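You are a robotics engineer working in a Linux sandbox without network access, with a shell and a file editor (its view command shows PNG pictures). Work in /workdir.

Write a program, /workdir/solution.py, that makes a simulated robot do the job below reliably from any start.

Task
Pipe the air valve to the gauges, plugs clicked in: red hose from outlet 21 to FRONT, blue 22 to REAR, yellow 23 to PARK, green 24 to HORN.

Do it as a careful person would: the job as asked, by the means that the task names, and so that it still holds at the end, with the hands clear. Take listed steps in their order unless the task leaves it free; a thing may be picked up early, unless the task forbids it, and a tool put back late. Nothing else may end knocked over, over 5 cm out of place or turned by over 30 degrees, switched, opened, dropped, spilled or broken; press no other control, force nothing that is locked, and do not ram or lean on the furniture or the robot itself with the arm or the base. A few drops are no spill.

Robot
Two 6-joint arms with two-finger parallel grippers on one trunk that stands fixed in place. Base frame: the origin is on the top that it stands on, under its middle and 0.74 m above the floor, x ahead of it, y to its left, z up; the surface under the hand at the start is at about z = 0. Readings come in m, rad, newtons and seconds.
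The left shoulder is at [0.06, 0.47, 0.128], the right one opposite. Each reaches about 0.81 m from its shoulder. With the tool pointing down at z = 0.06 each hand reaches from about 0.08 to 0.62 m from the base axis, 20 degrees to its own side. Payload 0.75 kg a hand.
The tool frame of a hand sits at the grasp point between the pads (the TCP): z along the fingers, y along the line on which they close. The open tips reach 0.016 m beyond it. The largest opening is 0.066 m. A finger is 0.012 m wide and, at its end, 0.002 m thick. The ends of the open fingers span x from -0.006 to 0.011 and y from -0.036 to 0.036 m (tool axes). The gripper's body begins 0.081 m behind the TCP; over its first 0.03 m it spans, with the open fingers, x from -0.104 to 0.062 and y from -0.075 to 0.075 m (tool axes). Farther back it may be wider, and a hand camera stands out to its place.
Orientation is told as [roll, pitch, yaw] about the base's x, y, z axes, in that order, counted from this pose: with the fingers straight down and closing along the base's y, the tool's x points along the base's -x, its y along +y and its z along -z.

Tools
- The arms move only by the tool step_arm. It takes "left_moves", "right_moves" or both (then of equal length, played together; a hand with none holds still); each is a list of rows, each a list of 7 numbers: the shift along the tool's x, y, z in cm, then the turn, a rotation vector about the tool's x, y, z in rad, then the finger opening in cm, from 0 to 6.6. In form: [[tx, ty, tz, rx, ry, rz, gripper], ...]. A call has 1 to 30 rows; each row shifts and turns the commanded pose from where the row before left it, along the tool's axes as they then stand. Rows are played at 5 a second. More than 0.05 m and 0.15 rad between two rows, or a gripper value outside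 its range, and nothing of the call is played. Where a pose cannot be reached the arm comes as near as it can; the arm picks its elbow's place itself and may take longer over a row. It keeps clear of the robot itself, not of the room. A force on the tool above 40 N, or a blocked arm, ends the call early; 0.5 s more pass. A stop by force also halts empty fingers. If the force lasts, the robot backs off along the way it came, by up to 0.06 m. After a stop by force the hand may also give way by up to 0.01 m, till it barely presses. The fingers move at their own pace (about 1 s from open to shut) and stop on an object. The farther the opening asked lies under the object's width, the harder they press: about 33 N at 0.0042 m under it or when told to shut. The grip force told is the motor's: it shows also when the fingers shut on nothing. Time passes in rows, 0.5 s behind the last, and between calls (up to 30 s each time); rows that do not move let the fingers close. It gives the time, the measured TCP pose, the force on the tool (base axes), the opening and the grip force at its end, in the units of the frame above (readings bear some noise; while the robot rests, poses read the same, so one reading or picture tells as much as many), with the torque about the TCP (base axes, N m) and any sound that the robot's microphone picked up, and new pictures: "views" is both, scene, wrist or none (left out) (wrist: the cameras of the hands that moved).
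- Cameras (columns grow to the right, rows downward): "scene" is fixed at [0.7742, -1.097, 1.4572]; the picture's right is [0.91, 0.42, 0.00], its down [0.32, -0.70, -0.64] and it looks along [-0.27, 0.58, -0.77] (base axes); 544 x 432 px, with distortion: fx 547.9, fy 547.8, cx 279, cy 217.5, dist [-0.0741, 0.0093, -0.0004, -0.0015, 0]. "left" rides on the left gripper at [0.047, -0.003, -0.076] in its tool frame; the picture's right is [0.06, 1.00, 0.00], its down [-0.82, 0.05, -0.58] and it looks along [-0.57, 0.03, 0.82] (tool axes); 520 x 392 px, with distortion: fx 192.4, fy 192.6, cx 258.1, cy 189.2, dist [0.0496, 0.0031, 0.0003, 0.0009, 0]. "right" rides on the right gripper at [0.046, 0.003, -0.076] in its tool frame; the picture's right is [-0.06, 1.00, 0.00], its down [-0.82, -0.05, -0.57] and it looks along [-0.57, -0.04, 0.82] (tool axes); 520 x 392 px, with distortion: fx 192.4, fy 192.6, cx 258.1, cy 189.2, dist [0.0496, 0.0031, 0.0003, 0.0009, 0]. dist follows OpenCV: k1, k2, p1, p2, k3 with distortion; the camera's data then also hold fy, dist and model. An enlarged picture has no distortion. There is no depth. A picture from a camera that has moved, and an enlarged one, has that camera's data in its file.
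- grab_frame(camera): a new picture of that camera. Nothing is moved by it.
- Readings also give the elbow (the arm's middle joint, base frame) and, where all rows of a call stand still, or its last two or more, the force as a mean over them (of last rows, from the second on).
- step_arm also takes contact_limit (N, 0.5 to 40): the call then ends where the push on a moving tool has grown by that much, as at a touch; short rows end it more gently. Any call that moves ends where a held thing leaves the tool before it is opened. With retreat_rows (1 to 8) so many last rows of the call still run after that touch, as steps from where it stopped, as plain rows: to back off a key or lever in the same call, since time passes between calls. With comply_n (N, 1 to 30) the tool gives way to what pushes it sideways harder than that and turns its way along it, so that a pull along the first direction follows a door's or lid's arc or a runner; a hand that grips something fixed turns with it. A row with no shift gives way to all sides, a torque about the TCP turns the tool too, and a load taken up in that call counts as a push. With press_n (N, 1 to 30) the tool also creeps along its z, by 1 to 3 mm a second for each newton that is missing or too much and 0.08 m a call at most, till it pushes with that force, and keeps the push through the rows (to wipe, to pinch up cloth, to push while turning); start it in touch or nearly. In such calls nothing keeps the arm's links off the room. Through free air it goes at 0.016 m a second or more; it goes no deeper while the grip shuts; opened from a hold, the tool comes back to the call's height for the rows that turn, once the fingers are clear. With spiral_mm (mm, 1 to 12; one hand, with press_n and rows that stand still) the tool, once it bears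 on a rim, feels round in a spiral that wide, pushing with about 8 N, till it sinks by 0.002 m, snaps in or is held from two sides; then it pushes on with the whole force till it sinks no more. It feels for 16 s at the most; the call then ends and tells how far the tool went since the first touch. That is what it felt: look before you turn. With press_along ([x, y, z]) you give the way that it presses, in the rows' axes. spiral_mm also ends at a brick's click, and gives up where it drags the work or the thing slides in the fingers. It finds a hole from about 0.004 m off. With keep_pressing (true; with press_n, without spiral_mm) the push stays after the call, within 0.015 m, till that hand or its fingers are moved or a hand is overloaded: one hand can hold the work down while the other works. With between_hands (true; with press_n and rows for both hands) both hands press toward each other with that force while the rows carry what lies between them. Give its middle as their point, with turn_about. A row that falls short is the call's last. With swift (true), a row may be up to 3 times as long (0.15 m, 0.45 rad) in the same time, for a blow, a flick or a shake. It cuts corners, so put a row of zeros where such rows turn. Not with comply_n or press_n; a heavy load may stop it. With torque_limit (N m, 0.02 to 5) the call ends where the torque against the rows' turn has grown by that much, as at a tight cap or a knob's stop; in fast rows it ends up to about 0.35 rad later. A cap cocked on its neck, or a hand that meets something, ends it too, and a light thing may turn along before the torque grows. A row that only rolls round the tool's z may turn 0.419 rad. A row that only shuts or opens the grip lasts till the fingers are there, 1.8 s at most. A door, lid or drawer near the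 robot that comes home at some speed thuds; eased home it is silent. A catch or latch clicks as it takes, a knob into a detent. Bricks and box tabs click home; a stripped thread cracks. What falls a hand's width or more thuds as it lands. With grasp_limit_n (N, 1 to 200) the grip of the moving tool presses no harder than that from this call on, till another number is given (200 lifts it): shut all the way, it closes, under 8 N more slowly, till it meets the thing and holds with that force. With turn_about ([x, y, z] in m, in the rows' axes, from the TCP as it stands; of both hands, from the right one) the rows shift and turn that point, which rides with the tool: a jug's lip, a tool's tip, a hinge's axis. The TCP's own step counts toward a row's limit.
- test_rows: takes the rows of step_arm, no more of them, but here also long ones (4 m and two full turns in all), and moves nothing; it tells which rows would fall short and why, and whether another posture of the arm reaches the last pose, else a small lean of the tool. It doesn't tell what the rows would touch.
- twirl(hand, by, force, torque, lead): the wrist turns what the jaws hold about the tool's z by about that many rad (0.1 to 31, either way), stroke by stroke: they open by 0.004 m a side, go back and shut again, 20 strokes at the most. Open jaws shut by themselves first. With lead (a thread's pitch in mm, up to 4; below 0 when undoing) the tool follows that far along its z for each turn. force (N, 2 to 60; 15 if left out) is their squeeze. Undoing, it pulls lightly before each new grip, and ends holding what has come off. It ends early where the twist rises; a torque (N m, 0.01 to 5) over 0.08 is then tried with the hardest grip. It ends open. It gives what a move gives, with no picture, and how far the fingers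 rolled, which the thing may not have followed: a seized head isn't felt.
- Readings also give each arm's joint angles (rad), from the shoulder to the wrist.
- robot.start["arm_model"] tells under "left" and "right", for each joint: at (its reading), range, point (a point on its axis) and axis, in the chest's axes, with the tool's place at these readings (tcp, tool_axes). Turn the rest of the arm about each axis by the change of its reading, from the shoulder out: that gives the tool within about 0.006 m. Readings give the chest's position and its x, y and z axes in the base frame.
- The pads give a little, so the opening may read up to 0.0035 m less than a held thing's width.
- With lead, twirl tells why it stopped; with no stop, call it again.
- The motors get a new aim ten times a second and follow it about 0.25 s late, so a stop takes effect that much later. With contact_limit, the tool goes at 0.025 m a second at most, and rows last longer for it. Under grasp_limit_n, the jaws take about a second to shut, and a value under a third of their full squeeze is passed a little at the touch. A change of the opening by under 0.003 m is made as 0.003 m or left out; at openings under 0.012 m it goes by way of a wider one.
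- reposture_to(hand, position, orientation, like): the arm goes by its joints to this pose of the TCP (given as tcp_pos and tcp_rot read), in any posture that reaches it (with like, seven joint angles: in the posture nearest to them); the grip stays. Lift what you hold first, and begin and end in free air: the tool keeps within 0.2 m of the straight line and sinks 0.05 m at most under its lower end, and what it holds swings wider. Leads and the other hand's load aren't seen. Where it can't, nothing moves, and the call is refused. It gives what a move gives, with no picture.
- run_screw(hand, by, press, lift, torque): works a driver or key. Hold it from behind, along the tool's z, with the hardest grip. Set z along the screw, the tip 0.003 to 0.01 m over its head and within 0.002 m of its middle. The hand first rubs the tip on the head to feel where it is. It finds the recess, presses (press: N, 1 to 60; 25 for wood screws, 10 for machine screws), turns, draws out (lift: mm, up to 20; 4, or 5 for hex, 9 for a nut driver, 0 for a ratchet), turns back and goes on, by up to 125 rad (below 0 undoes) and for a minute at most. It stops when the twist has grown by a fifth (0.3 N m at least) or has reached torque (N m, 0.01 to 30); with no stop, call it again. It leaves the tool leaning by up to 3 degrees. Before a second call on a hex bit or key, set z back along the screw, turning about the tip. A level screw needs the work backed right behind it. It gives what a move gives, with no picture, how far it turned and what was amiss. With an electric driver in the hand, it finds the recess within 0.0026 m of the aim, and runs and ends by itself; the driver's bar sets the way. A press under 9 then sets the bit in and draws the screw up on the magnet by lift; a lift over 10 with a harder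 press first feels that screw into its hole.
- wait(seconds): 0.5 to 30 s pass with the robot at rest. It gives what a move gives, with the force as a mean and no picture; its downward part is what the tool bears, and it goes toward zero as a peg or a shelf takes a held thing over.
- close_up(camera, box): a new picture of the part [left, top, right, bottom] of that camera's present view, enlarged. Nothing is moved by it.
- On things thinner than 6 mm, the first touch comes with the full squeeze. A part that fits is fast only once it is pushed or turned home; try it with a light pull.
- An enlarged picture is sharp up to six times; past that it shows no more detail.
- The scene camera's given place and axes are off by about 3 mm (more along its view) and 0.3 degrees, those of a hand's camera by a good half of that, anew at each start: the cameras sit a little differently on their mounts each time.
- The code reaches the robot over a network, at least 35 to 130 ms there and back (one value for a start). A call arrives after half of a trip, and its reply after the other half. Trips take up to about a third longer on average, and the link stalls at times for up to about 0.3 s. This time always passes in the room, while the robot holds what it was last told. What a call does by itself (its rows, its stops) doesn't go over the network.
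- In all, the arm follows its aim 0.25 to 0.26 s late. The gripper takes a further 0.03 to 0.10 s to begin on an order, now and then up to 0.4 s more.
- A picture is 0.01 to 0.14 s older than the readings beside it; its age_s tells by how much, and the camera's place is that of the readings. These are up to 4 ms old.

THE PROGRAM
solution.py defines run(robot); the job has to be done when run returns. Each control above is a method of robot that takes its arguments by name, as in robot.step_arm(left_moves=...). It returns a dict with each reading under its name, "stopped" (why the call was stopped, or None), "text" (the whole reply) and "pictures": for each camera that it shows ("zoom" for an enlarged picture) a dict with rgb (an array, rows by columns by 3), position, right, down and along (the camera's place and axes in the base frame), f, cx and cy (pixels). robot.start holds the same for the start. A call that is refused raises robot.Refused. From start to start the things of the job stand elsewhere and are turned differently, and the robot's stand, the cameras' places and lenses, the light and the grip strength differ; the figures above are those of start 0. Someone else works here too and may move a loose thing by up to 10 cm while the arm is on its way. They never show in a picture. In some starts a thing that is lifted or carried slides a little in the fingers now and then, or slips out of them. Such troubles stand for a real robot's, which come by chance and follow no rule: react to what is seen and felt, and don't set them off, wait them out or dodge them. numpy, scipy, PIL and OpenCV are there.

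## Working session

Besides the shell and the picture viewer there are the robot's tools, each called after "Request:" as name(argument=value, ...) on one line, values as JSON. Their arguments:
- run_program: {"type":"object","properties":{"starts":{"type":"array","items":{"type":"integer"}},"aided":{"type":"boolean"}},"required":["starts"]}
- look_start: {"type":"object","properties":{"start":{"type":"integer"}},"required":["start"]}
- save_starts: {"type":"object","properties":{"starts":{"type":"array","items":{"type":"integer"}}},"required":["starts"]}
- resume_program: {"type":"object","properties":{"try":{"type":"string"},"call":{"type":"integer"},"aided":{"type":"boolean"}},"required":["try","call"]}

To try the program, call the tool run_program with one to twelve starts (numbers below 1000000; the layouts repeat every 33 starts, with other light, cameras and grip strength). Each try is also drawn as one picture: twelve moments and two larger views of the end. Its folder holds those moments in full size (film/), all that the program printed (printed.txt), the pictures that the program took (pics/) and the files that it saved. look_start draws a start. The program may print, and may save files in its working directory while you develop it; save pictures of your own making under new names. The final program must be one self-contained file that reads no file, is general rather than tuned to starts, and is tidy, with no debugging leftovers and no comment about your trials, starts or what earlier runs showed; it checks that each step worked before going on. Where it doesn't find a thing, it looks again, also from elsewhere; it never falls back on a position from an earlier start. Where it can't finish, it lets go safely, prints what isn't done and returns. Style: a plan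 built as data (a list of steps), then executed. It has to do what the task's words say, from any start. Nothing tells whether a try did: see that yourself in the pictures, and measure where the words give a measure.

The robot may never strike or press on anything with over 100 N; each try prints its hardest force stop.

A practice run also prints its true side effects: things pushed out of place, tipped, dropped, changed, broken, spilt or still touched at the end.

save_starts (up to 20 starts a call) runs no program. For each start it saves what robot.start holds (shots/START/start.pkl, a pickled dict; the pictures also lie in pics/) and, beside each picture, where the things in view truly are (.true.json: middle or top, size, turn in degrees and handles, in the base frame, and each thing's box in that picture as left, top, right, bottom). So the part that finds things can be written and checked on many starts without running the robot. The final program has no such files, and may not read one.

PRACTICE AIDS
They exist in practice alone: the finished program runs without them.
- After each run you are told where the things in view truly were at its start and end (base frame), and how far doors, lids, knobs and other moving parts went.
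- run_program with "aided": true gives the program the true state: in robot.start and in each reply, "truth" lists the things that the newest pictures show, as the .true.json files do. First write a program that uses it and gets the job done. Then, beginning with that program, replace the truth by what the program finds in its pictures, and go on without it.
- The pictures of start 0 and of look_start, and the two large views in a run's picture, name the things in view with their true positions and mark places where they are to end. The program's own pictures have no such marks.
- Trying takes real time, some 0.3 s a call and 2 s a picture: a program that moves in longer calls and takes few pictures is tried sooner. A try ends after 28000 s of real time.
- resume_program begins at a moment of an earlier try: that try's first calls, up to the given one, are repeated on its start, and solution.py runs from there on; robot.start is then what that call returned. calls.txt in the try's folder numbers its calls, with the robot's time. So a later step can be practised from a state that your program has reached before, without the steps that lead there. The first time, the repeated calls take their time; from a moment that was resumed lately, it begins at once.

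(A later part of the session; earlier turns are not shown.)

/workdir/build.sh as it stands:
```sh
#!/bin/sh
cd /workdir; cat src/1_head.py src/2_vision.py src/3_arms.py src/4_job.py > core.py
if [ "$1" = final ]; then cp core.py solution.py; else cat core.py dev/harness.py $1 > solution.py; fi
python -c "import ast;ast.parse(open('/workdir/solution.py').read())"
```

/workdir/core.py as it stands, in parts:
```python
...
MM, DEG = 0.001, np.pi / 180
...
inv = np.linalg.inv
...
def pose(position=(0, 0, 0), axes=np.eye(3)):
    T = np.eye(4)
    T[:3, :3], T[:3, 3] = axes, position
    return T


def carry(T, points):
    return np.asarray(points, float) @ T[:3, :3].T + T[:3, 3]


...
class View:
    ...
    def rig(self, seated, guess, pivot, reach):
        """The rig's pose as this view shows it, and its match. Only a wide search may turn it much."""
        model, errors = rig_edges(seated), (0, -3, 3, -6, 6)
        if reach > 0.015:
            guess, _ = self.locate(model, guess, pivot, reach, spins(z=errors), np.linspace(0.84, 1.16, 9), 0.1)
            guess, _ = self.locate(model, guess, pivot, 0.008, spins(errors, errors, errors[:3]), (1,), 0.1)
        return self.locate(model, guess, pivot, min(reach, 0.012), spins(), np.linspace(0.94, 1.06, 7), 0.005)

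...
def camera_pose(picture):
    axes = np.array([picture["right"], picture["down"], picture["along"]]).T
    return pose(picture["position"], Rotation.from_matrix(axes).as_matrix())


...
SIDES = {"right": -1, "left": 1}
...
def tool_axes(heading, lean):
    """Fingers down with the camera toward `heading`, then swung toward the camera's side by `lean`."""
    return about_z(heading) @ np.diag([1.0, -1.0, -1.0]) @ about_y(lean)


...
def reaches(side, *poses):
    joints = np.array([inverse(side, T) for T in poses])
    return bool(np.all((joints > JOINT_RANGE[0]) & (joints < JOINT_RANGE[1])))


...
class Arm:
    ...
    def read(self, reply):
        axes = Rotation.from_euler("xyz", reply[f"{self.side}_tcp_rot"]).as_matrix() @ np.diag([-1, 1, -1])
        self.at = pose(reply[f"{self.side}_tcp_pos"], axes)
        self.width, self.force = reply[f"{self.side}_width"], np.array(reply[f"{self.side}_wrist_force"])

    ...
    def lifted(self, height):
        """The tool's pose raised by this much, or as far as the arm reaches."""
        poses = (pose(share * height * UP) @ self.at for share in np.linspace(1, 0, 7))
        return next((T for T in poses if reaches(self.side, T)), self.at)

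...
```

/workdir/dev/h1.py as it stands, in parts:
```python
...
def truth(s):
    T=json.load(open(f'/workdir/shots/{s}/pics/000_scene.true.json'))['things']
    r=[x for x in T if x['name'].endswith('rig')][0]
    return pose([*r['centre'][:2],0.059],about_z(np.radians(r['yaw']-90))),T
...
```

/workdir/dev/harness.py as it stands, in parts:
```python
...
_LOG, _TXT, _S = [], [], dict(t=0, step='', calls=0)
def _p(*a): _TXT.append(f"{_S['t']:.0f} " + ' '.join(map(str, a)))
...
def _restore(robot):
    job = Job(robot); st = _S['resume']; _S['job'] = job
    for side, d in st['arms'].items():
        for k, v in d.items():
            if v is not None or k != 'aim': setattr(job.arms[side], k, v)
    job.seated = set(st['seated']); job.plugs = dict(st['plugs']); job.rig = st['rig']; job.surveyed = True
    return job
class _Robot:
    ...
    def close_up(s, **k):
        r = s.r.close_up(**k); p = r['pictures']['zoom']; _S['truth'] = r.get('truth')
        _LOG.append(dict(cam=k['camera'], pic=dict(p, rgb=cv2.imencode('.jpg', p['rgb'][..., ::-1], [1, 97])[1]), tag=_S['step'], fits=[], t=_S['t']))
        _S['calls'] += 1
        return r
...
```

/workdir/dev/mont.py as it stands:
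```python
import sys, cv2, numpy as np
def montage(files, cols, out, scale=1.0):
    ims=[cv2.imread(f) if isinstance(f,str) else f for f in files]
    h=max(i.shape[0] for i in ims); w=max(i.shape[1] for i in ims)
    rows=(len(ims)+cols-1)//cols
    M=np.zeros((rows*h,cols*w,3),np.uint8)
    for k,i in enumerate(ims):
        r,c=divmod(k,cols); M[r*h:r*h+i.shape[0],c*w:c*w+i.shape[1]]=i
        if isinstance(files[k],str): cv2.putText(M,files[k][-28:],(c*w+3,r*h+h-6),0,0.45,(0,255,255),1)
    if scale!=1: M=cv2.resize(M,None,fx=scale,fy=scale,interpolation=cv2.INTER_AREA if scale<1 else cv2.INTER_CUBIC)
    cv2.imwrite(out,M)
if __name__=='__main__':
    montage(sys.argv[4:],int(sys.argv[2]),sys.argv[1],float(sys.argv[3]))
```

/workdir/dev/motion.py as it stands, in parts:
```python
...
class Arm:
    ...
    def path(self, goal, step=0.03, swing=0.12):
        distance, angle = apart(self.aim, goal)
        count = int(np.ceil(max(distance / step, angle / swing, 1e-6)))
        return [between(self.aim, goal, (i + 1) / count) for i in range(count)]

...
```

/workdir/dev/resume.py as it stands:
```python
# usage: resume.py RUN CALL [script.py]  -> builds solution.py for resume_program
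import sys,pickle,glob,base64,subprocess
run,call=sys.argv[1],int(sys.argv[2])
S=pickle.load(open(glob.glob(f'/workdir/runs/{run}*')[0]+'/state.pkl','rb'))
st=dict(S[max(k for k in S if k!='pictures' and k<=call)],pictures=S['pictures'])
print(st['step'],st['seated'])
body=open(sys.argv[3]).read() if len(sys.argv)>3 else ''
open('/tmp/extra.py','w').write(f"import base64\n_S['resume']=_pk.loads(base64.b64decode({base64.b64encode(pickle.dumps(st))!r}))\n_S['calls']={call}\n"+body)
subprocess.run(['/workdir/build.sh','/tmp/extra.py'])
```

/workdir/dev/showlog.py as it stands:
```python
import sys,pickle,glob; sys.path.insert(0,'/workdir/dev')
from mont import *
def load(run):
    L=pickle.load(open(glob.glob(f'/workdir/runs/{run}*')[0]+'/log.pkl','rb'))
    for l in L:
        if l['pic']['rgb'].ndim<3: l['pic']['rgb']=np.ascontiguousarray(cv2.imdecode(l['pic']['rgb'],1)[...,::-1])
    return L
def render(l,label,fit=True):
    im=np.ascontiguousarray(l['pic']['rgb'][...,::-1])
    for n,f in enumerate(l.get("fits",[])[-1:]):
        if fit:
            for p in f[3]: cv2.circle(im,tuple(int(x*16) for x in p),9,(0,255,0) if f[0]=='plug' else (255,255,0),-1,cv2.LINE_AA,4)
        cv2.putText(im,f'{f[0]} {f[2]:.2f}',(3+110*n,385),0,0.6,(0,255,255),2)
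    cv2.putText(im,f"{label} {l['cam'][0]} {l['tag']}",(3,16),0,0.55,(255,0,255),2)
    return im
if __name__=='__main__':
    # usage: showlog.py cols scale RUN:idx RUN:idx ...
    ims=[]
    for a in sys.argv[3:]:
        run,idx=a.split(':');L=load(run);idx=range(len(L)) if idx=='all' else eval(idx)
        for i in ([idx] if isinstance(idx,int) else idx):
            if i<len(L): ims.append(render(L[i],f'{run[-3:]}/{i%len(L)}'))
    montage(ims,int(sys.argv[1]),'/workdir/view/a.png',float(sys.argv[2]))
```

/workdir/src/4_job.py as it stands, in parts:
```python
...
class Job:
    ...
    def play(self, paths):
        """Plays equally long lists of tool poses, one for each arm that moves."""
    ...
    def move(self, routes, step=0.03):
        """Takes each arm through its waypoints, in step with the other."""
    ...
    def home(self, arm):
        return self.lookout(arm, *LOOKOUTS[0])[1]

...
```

View /workdir/view/a.png

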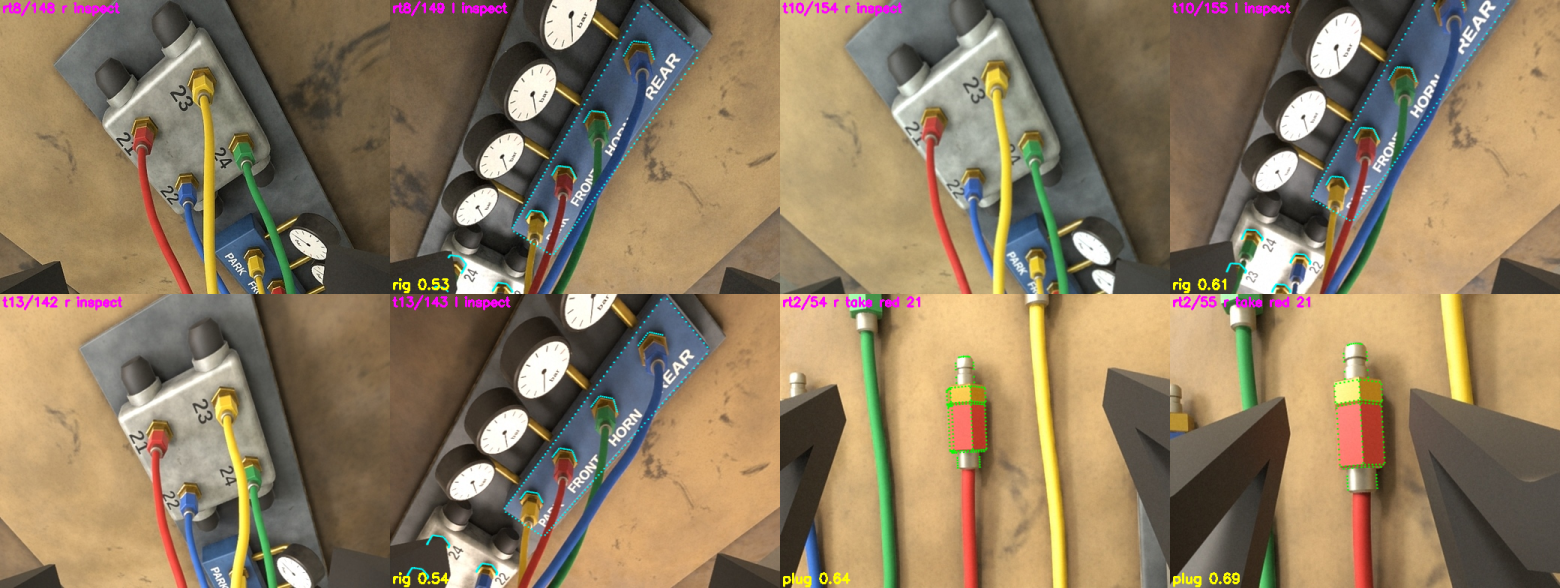

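```bash
cd /workdir && grep -h "TROUBLE\|STEP bring\|!! call.*\(left\|slip\|thud\)" runs/031_start5/trace.txt | cut -c1-230; for s in 7 8 10 13 14 2/; do echo "== $s"; grep -h "slipped" runs/031_start$s*/printed.txt; done; cat runs/031_start2/printed.txt | head; ls runs/031_start5/film
```

```text
61 STEP bring ['21', 'FRONT'] call 33
199 STEP bring ['22', 'REAR'] call 102
345 STEP bring ['23', 'PARK'] call 172
352   !! call 173 stopped in row 28 (right hand): the held thing left the tool; the commanded pose is now the measured one ['heard: thud']
352 TROUBLE the plug slipped out of the right hand
412 STEP bring ['23', 'PARK'] call 206
415   !! call 207 stopped in row 6 (right hand): the held thing left the tool; the commanded pose is now the measured one []
415 TROUBLE the plug slipped out of the right hand
472 STEP bring ['23', 'PARK'] call 240
635 STEP bring ['24', 'HORN'] call 314
642   !! call 315 stopped in row 29 (left hand): the held thing left the tool; the commanded pose is now the measured one ['heard: thud']
642 TROUBLE the plug slipped out of the left hand
654   !! call 319  ['heard: thud']
655   !! call 320  ['heard: thud']
662   !! call 326  ['left hand out of reach, approached as far as the arm can: row 7 (row 7: the arm is stretched; short by 0.015 m and 0.0 rad)']
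670 TROUBLE a green plug is not found
680   !! call 346  ['left hand out of reach, approached as far as the arm can: row 7 (row 7: the arm is stretched; short by 0.017 m and 0.0 rad)']
687 TROUBLE a green plug is not found
697   !! call 366  ['left hand out of reach, approached as far as the arm can: row 7 (row 7: the arm is stretched; short by 0.011 m and 0.0 rad)']
704 TROUBLE a green plug is not found
714   !! call 386  ['left hand out of reach, approached as far as the arm can: row 7 (row 7: the arm is stretched; short by 0.012 m and 0.0 rad)']
722 TROUBLE a green plug is not found
732   !! call 406  ['left hand out of reach, approached as far as the arm can: row 7 (row 7: the arm is stretched; short by 0.012 m and 0.0 rad)']
739 TROUBLE a green plug is not found
== 7
== 8
52s [bring ['21', 'FRONT']] the plug slipped out of the left hand
247s [bring ['22', 'REAR']] the plug slipped out of the right hand
== 10
575s [bring ['24', 'HORN']] the plug slipped out of the left hand
== 13
== 14
81s [bring ['21', 'FRONT']] the plug slipped out of the left hand
== 2/
402s [bring ['23', 'PARK']] the plug slipped out of the left hand
420s [make_room yellow 23] the yellow plug is out of reach
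434s [make_room yellow 23] the yellow plug is out of reach
seated 8 real 1791
00_0s.png
01_28s.png
02_68s.png
03_97s.png
04_130s.png
05_168s.png
06_242s.png
07_306s.png
08_387s.png
09_480s.png
10_670s.png
11_746s.pnggrep: runs/031_start2/*/printed.txt: No such file or directory
```

```bash
cd /workdir && cat > dev/x7.py <<'E'
def _shot(R,job,tag,colour):
    _S['step']=tag
    sc = R.start['pictures']['scene']; c = carry(inv(camera_pose(sc)), job.rig[:3, 3] + [0.10, 0, 0.10]); c = c[:2] / c[2] * sc['f'] + [sc['cx'], sc['cy']]
    x, y = np.clip(c - [130, 103], 0, [544 - 260, 432 - 206])
    R.close_up(camera='scene', box=[int(x), int(y), int(x) + 260, int(y) + 206])
    _p('TRUTH',tag,[(t['name'][-4:],carry(inv(job.rig),t['centre'])*1000) for t in _S.get('truth') or [] if t['name'].startswith(colour)])
def tilted(arm,rig,x,y,z,lean):
    return rig@pose((x,y*SIDES[arm.side],z),tool_axes(SIDES[arm.side]*np.pi/2,lean*DEG))
def _run(R):
    job=_restore(R);arm=job.arms['right'];free=job.arms['left'];free.held=None
    for a in job.arms.values(): a.aim=a.at
    _shot(R,job,'slipped','green')
    job.move({free:[free.lifted(0.05),job.home(free)]});_shot(R,job,'free away','green')
    for x,y,z,lean in ((0.12,0.16,0.28,-30),(0.14,0.22,0.30,0),(0.147,0.28,0.28,30),(0.147,0.22,0.15,30),(0.147,0.24,0.05,38),(0.147,0.29,-0.015,38)):
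        T=tilted(arm,job.rig,x,y,z,lean);job.move({arm:[T]},step=0.02);_shot(R,job,f'{x} {y} {z} {lean}','green')
E
python dev/resume.py 031_start5 315 dev/x7.py; cat > /tmp/t.py <<'E'
import sys; sys.path.insert(0,'/workdir/dev')
from h1 import *
W,_=truth(5);print(W[:3,3])
for x,y,z,lean in ((0.12,0.16,0.28,-30),(0.14,0.22,0.30,0),(0.147,0.28,0.28,30),(0.147,0.22,0.15,30),(0.147,0.24,0.05,38),(0.147,0.29,-0.015,38)):
    print([sum(reaches(side,truth(s)[0]@pose((x,y*SIDES[side],z),tool_axes(SIDES[side]*np.pi/2,lean*DEG))) for s in range(33)) for side in SIDES],reaches('right',W@pose((x,-y,z),tool_axes(-np.pi/2,lean*DEG))))
E
python /tmp/t.py
```

```text
lay_back  {'21', 'REAR', 'PARK', '22', '23', 'FRONT'}
[ 0.27 -0.04  0.06]
[32, 33] True
[12, 13] True
[6, 5] False
[28, 28] True
[30, 33] True
[33, 33] True
```

```bash
cd /workdir && sed -i 's/(0.147,0.28,0.28,30)/(0.147,0.24,0.22,20)/' dev/x7.py && python dev/resume.py 031_start5 315 dev/x7.py
```

```text
lay_back  {'22', 'FRONT', 'REAR', '23', 'PARK', '21'}
```

Request:
resume_program(try="031_start5", call=315, aided=true)

```text
start 5: the program ran to its end; ended at 655 s after 16 calls; force stops 0; side effects: air green hose a is still touched; air green hose b does not stay where it was left; picture: runs/032_start5/film.png
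truly, at the start (base frame, m): red air hose middle [0.415, -0.01, 0.016]; red hose plug middle [0.412, -0.263, 0.019], turned -90.0 degrees; red hose plug middle [0.419, 0.244, 0.019], turned -89.0 degrees; blue air hose middle [0.495, -0.011, 0.016]; blue hose plug middle [0.492, -0.265, 0.019], turned -90.0 degrees; blue hose plug middle [0.499, 0.242, 0.019], turned -89.0 degrees; yellow air hose middle [0.374, -0.073, 0.016]; yellow hose plug middle [0.371, -0.327, 0.019], turned -90.0 degrees; yellow hose plug middle [0.378, 0.18, 0.019], turned -89.0 degrees; green air hose middle [0.454, -0.075, 0.016]; green hose plug middle [0.451, -0.328, 0.019], turned -90.0 degrees; green hose plug middle [0.458, 0.179, 0.019], turned -89.0 degrees; air valve test rig middle [0.269, -0.04, 0.058], turned 89.0 degrees; air valve job board middle [0.357, -0.041, 0.006], turned 89.0 degrees
truly, at the end (base frame, m): red air hose middle [0.287, -0.078, 0.195]; red hose plug middle [0.296, -0.191, 0.07], turned 66.0 degrees; red hose plug middle [0.291, 0.034, 0.07], turned 72.0 degrees; blue air hose middle [0.286, 0.007, 0.188]; blue hose plug middle [0.297, -0.131, 0.07], turned -3.0 degrees; blue hose plug middle [0.293, 0.144, 0.07], turned 83.0 degrees; yellow air hose middle [0.268, -0.107, 0.198]; yellow hose plug middle [0.236, -0.19, 0.07], turned 73.0 degrees; yellow hose plug middle [0.29, -0.021, 0.07], turned 1.0 degrees; green air hose middle [0.544, -0.207, -0.036]; green hose plug middle [0.408, -0.342, 0.037], turned 103.0 degrees; green hose plug middle [0.644, -0.2, -0.229], turned 34.0 degrees; air valve job board middle [0.357, -0.041, 0.006], turned 89.0 degrees; air valve test rig middle [0.267, -0.041, 0.058], turned 89.0 degrees; folded red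 t-shirt middle [0.226, -0.743, 0.029], turned 91.0 degrees
seated 6 real 28
```

```bash
cd /workdir && python dev/showlog.py 4 0.75 "032_start5:range(8)"; grep "TRUTH\|!!" runs/032_start5/trace.txt | cut -c1-200
```

```text
0 TRUTH slipped [('hose', array([105.7, -37.7, 186. ])), ('plug', array([ 109.6, -131.7,  253. ])), ('plug', array([133.5,  32.2, -28. ]))]
645 TRUTH free away [('hose', array([185.7, -36.3, 180. ])), ('plug', array([ 109.6, -131.7,  253. ])), ('plug', array([284.3, -22.2, -36. ]))]
646 TRUTH 0.12 0.16 0.28 -30 [('hose', array([167. , -47.8, 172. ])), ('plug', array([ 120.5, -161.3,  266. ])), ('plug', array([273.3, -21.6, -40. ]))]
648 TRUTH 0.14 0.22 0.3 0 [('hose', array([165.2, -84.9, 162. ])), ('plug', array([ 139.6, -228.8,  285. ])), ('plug', array([270.4, -24.7, -42. ]))]
649 TRUTH 0.147 0.24 0.22 20 [('hose', array([140.2, -85.7,  86. ])), ('plug', array([ 150.2, -250.5,  205. ])), ('plug', array([273.2, -19.6, -49. ]))]
651 TRUTH 0.147 0.22 0.15 30 [('hose', array([130.3, -59. ,  43. ])), ('plug', array([ 147.7, -231.5,  142. ])), ('plug', array([270.5, -30.7, -49. ]))]
653 TRUTH 0.147 0.24 0.05 38 [('hose', array([ 263.5, -157.9,  -74. ])), ('plug', array([ 147.3, -252.5,   43. ])), ('plug', array([ 316.1, -209.3, -281. ]))]
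654 TRUTH 0.147 0.29 -0.015 38 [('hose', array([ 268.6, -161.8,  -97. ])), ('plug', array([ 145.7, -297.6,  -22. ])), ('plug', array([ 327.8, -167. , -293. ]))]
```

View /workdir/view/a.png

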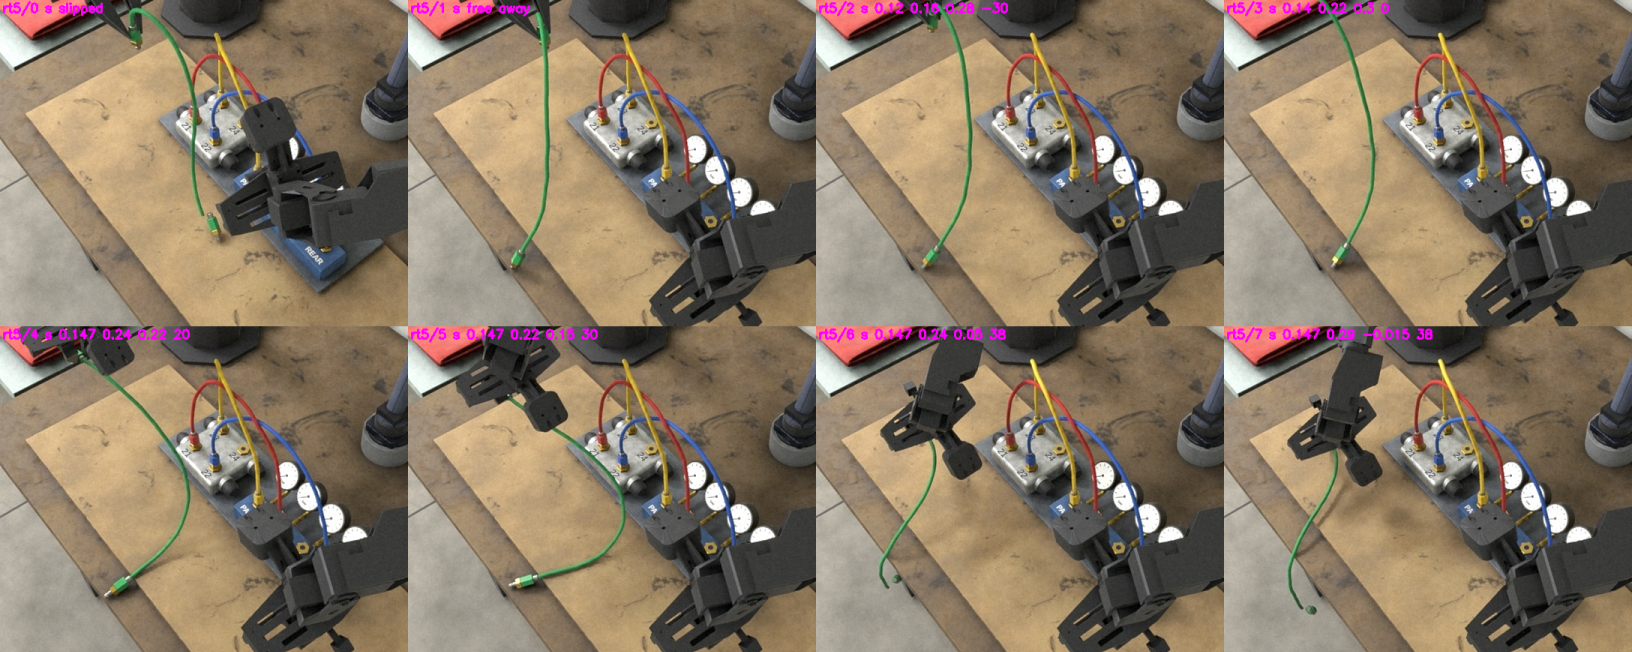

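```bash
cd /workdir && python - <<'E'
s=open('dev/x7.py').read()
s=s[:s.index("    for x,y,z,lean in")]+'''    def top(z,lean):
        y=next(y for y in np.arange(0.05,0.6,0.01) if reaches(arm.side,tilted(arm,job.rig,0.15,y,z,lean)))
        return y,tilted(arm,job.rig,0.15,y,z,lean)
    for z,lean in ((0.30,-25),(0.34,-25),(0.38,-25),(0.34,-35)):
        y,T=top(z,lean);job.move({arm:[T]},step=0.02);job.play({arm:[arm.aim]*8});_shot(R,job,f'{y:.2f} {z} {lean}','green')
    for s in (0.25,0.5,0.75,1):
        a=s*np.pi/2
        T=tilted(arm,job.rig,0.15,y+0.22*np.sin(a),-0.015+0.355*(1-s),-35+73*s);job.move({arm:[T]},step=0.02);_shot(R,job,f'lay {s}','green')
'''
open('dev/x7.py','w').write(s)
E
python dev/resume.py 031_start5 315 dev/x7.py
```

```text
lay_back  {'23', 'REAR', 'FRONT', 'PARK', '22', '21'}
```

Request:
resume_program(try="031_start5", call=315, aided=true)

```text
start 5: the program ran to its end; ended at 645 s after 3 calls; force stops 0; side effects: air green hose a is still touched; picture: runs/033_start5/film.png
truly, at the start (base frame, m): red air hose middle [0.415, -0.01, 0.016]; red hose plug middle [0.412, -0.263, 0.019], turned -90.0 degrees; red hose plug middle [0.419, 0.244, 0.019], turned -89.0 degrees; blue air hose middle [0.495, -0.011, 0.016]; blue hose plug middle [0.492, -0.265, 0.019], turned -90.0 degrees; blue hose plug middle [0.499, 0.242, 0.019], turned -89.0 degrees; yellow air hose middle [0.374, -0.073, 0.016]; yellow hose plug middle [0.371, -0.327, 0.019], turned -90.0 degrees; yellow hose plug middle [0.378, 0.18, 0.019], turned -89.0 degrees; green air hose middle [0.454, -0.075, 0.016]; green hose plug middle [0.451, -0.328, 0.019], turned -90.0 degrees; green hose plug middle [0.458, 0.179, 0.019],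 turned -89.0 degrees; air valve test rig middle [0.269, -0.04, 0.058], turned 89.0 degrees; air valve job board middle [0.357, -0.041, 0.006], turned 89.0 degrees
truly, at the end (base frame, m): red air hose middle [0.287, -0.078, 0.195]; red hose plug middle [0.296, -0.191, 0.07], turned 66.0 degrees; red hose plug middle [0.291, 0.034, 0.07], turned 72.0 degrees; blue air hose middle [0.286, 0.007, 0.188]; blue hose plug middle [0.297, -0.131, 0.07], turned -3.0 degrees; blue hose plug middle [0.293, 0.144, 0.07], turned 83.0 degrees; yellow air hose middle [0.268, -0.107, 0.198]; yellow hose plug middle [0.236, -0.19, 0.07], turned 73.0 degrees; yellow hose plug middle [0.29, -0.021, 0.07], turned 1.0 degrees; green air hose middle [0.459, -0.062, 0.248]; green hose plug middle [0.355, -0.174, 0.312], turned 82.0 degrees; green hose plug middle [0.483, -0.022, 0.034], turned 49.0 degrees; air valve test rig middle [0.267, -0.041, 0.058], turned 89.0 degrees; air valve job board middle [0.357, -0.041, 0.006], turned 89.0 degrees
644s [slipped] a move was stopped: stopped in row 6 (left hand): the held thing left the tool; the commanded pose is now the measured one
EXC Trouble('a move was stopped: stopped in row 6 (left hand): the held thing left the tool; the commanded pose is now the measured one')
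seated 6 real 5
```

```bash
cd /workdir && python dev/showlog.py 5 0.6 "033_start5:range(10)"; grep "TRUTH\|!!" runs/033_start5/trace.txt | sed 's/array//g' | cut -c1-200
```

```text
0 TRUTH slipped [('hose', ([105.8,  22.3, 344. ])), ('plug', ([  87.5, -131.3,  252. ])), ('plug', ([104.3, 137.3, 200. ]))]
644   !! call 317 stopped in row 6 (left hand): the held thing left the tool; the commanded pose is now the measured one ['heard: thud']
```

View /workdir/view/a.png

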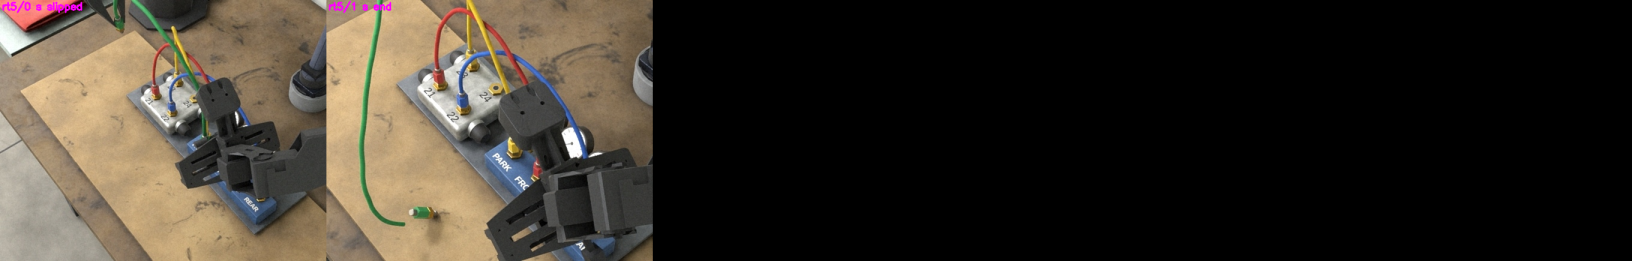

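```bash
cd /workdir && python - <<'E'
s=open('dev/x7.py').read()
s=s.replace("    job.move({free:[free.lifted(0.05),job.home(free)]});_shot","""    free.opening=3.0
    for _ in range(2):
        try: job.move({free:[free.lifted(0.05),job.home(free)]})
        except Trouble: pass
    _shot""")
open('dev/x7.py','w').write(s)
E
python dev/resume.py 031_start5 315 dev/x7.py
```

```text
lay_back  {'PARK', '21', '22', 'FRONT', 'REAR', '23'}
```

Request:
resume_program(try="031_start5", call=315, aided=true)

```text
start 5: the program ran to its end; ended at 655 s after 11 calls; force stops 0; side effects: air green hose a is still touched; picture: runs/034_start5/film.png
truly, at the start (base frame, m): red air hose middle [0.415, -0.01, 0.016]; red hose plug middle [0.412, -0.263, 0.019], turned -90.0 degrees; red hose plug middle [0.419, 0.244, 0.019], turned -89.0 degrees; blue air hose middle [0.495, -0.011, 0.016]; blue hose plug middle [0.492, -0.265, 0.019], turned -90.0 degrees; blue hose plug middle [0.499, 0.242, 0.019], turned -89.0 degrees; yellow air hose middle [0.374, -0.073, 0.016]; yellow hose plug middle [0.371, -0.327, 0.019], turned -90.0 degrees; yellow hose plug middle [0.378, 0.18, 0.019], turned -89.0 degrees; green air hose middle [0.454, -0.075, 0.016]; green hose plug middle [0.451, -0.328, 0.019], turned -90.0 degrees; green hose plug middle [0.458, 0.179, 0.019], turned -89.0 degrees; air valve test rig middle [0.269, -0.04, 0.058], turned 89.0 degrees; air valve job board middle [0.357, -0.041, 0.006], turned 89.0 degrees
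truly, at the end (base frame, m): red air hose middle [0.287, -0.078, 0.195]; red hose plug middle [0.296, -0.191, 0.07], turned 66.0 degrees; red hose plug middle [0.291, 0.034, 0.07], turned 72.0 degrees; blue air hose middle [0.286, 0.007, 0.188]; blue hose plug middle [0.297, -0.131, 0.07], turned -2.0 degrees; blue hose plug middle [0.293, 0.144, 0.07], turned 83.0 degrees; yellow air hose middle [0.268, -0.107, 0.198]; yellow hose plug middle [0.236, -0.19, 0.07], turned 73.0 degrees; yellow hose plug middle [0.29, -0.021, 0.07], turned 1.0 degrees; green air hose middle [0.404, -0.082, 0.275]; green hose plug middle [0.415, -0.212, 0.383], turned 89.0 degrees; green hose plug middle [0.387, -0.022, 0.037], turned 97.0 degrees; air valve job board middle [0.357, -0.041, 0.006], turned 89.0 degrees; air valve test rig middle [0.267, -0.041, 0.058], turned 89.0 degrees
EXC StopIteration()
seated 6 real 26
```

```bash
cd /workdir && python dev/showlog.py 5 0.6 "034_start5:range(10)"; grep "TRUTH\|!!" runs/034_start5/trace.txt | sed 's/array//g' | cut -c1-200
```

```text
0 TRUTH slipped [('hose', ([105.8,  22.3, 345. ])), ('plug', ([  88.5, -131.3,  253. ])), ('plug', ([104.3, 136.3, 200. ]))]
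645   !! call 317  ['heard: thud']
646 TRUTH free away [('hose', ([154.9, -10.2, 185. ])), ('plug', ([  88.5, -131.3,  254. ])), ('plug', ([134.2,  76.2, -28. ]))]
650 TRUTH 0.09 0.3 -25 [('hose', ([171.5,  32.3, 197. ])), ('plug', ([147.4, -92.5, 294. ])), ('plug', ([137. ,  82.3, -28. ]))]
654 TRUTH 0.17 0.34 -25 [('hose', ([133.7, -37.9, 216. ])), ('plug', ([ 148.7, -167.5,  324. ])), ('plug', ([114.9,  21.6, -22. ]))]
```

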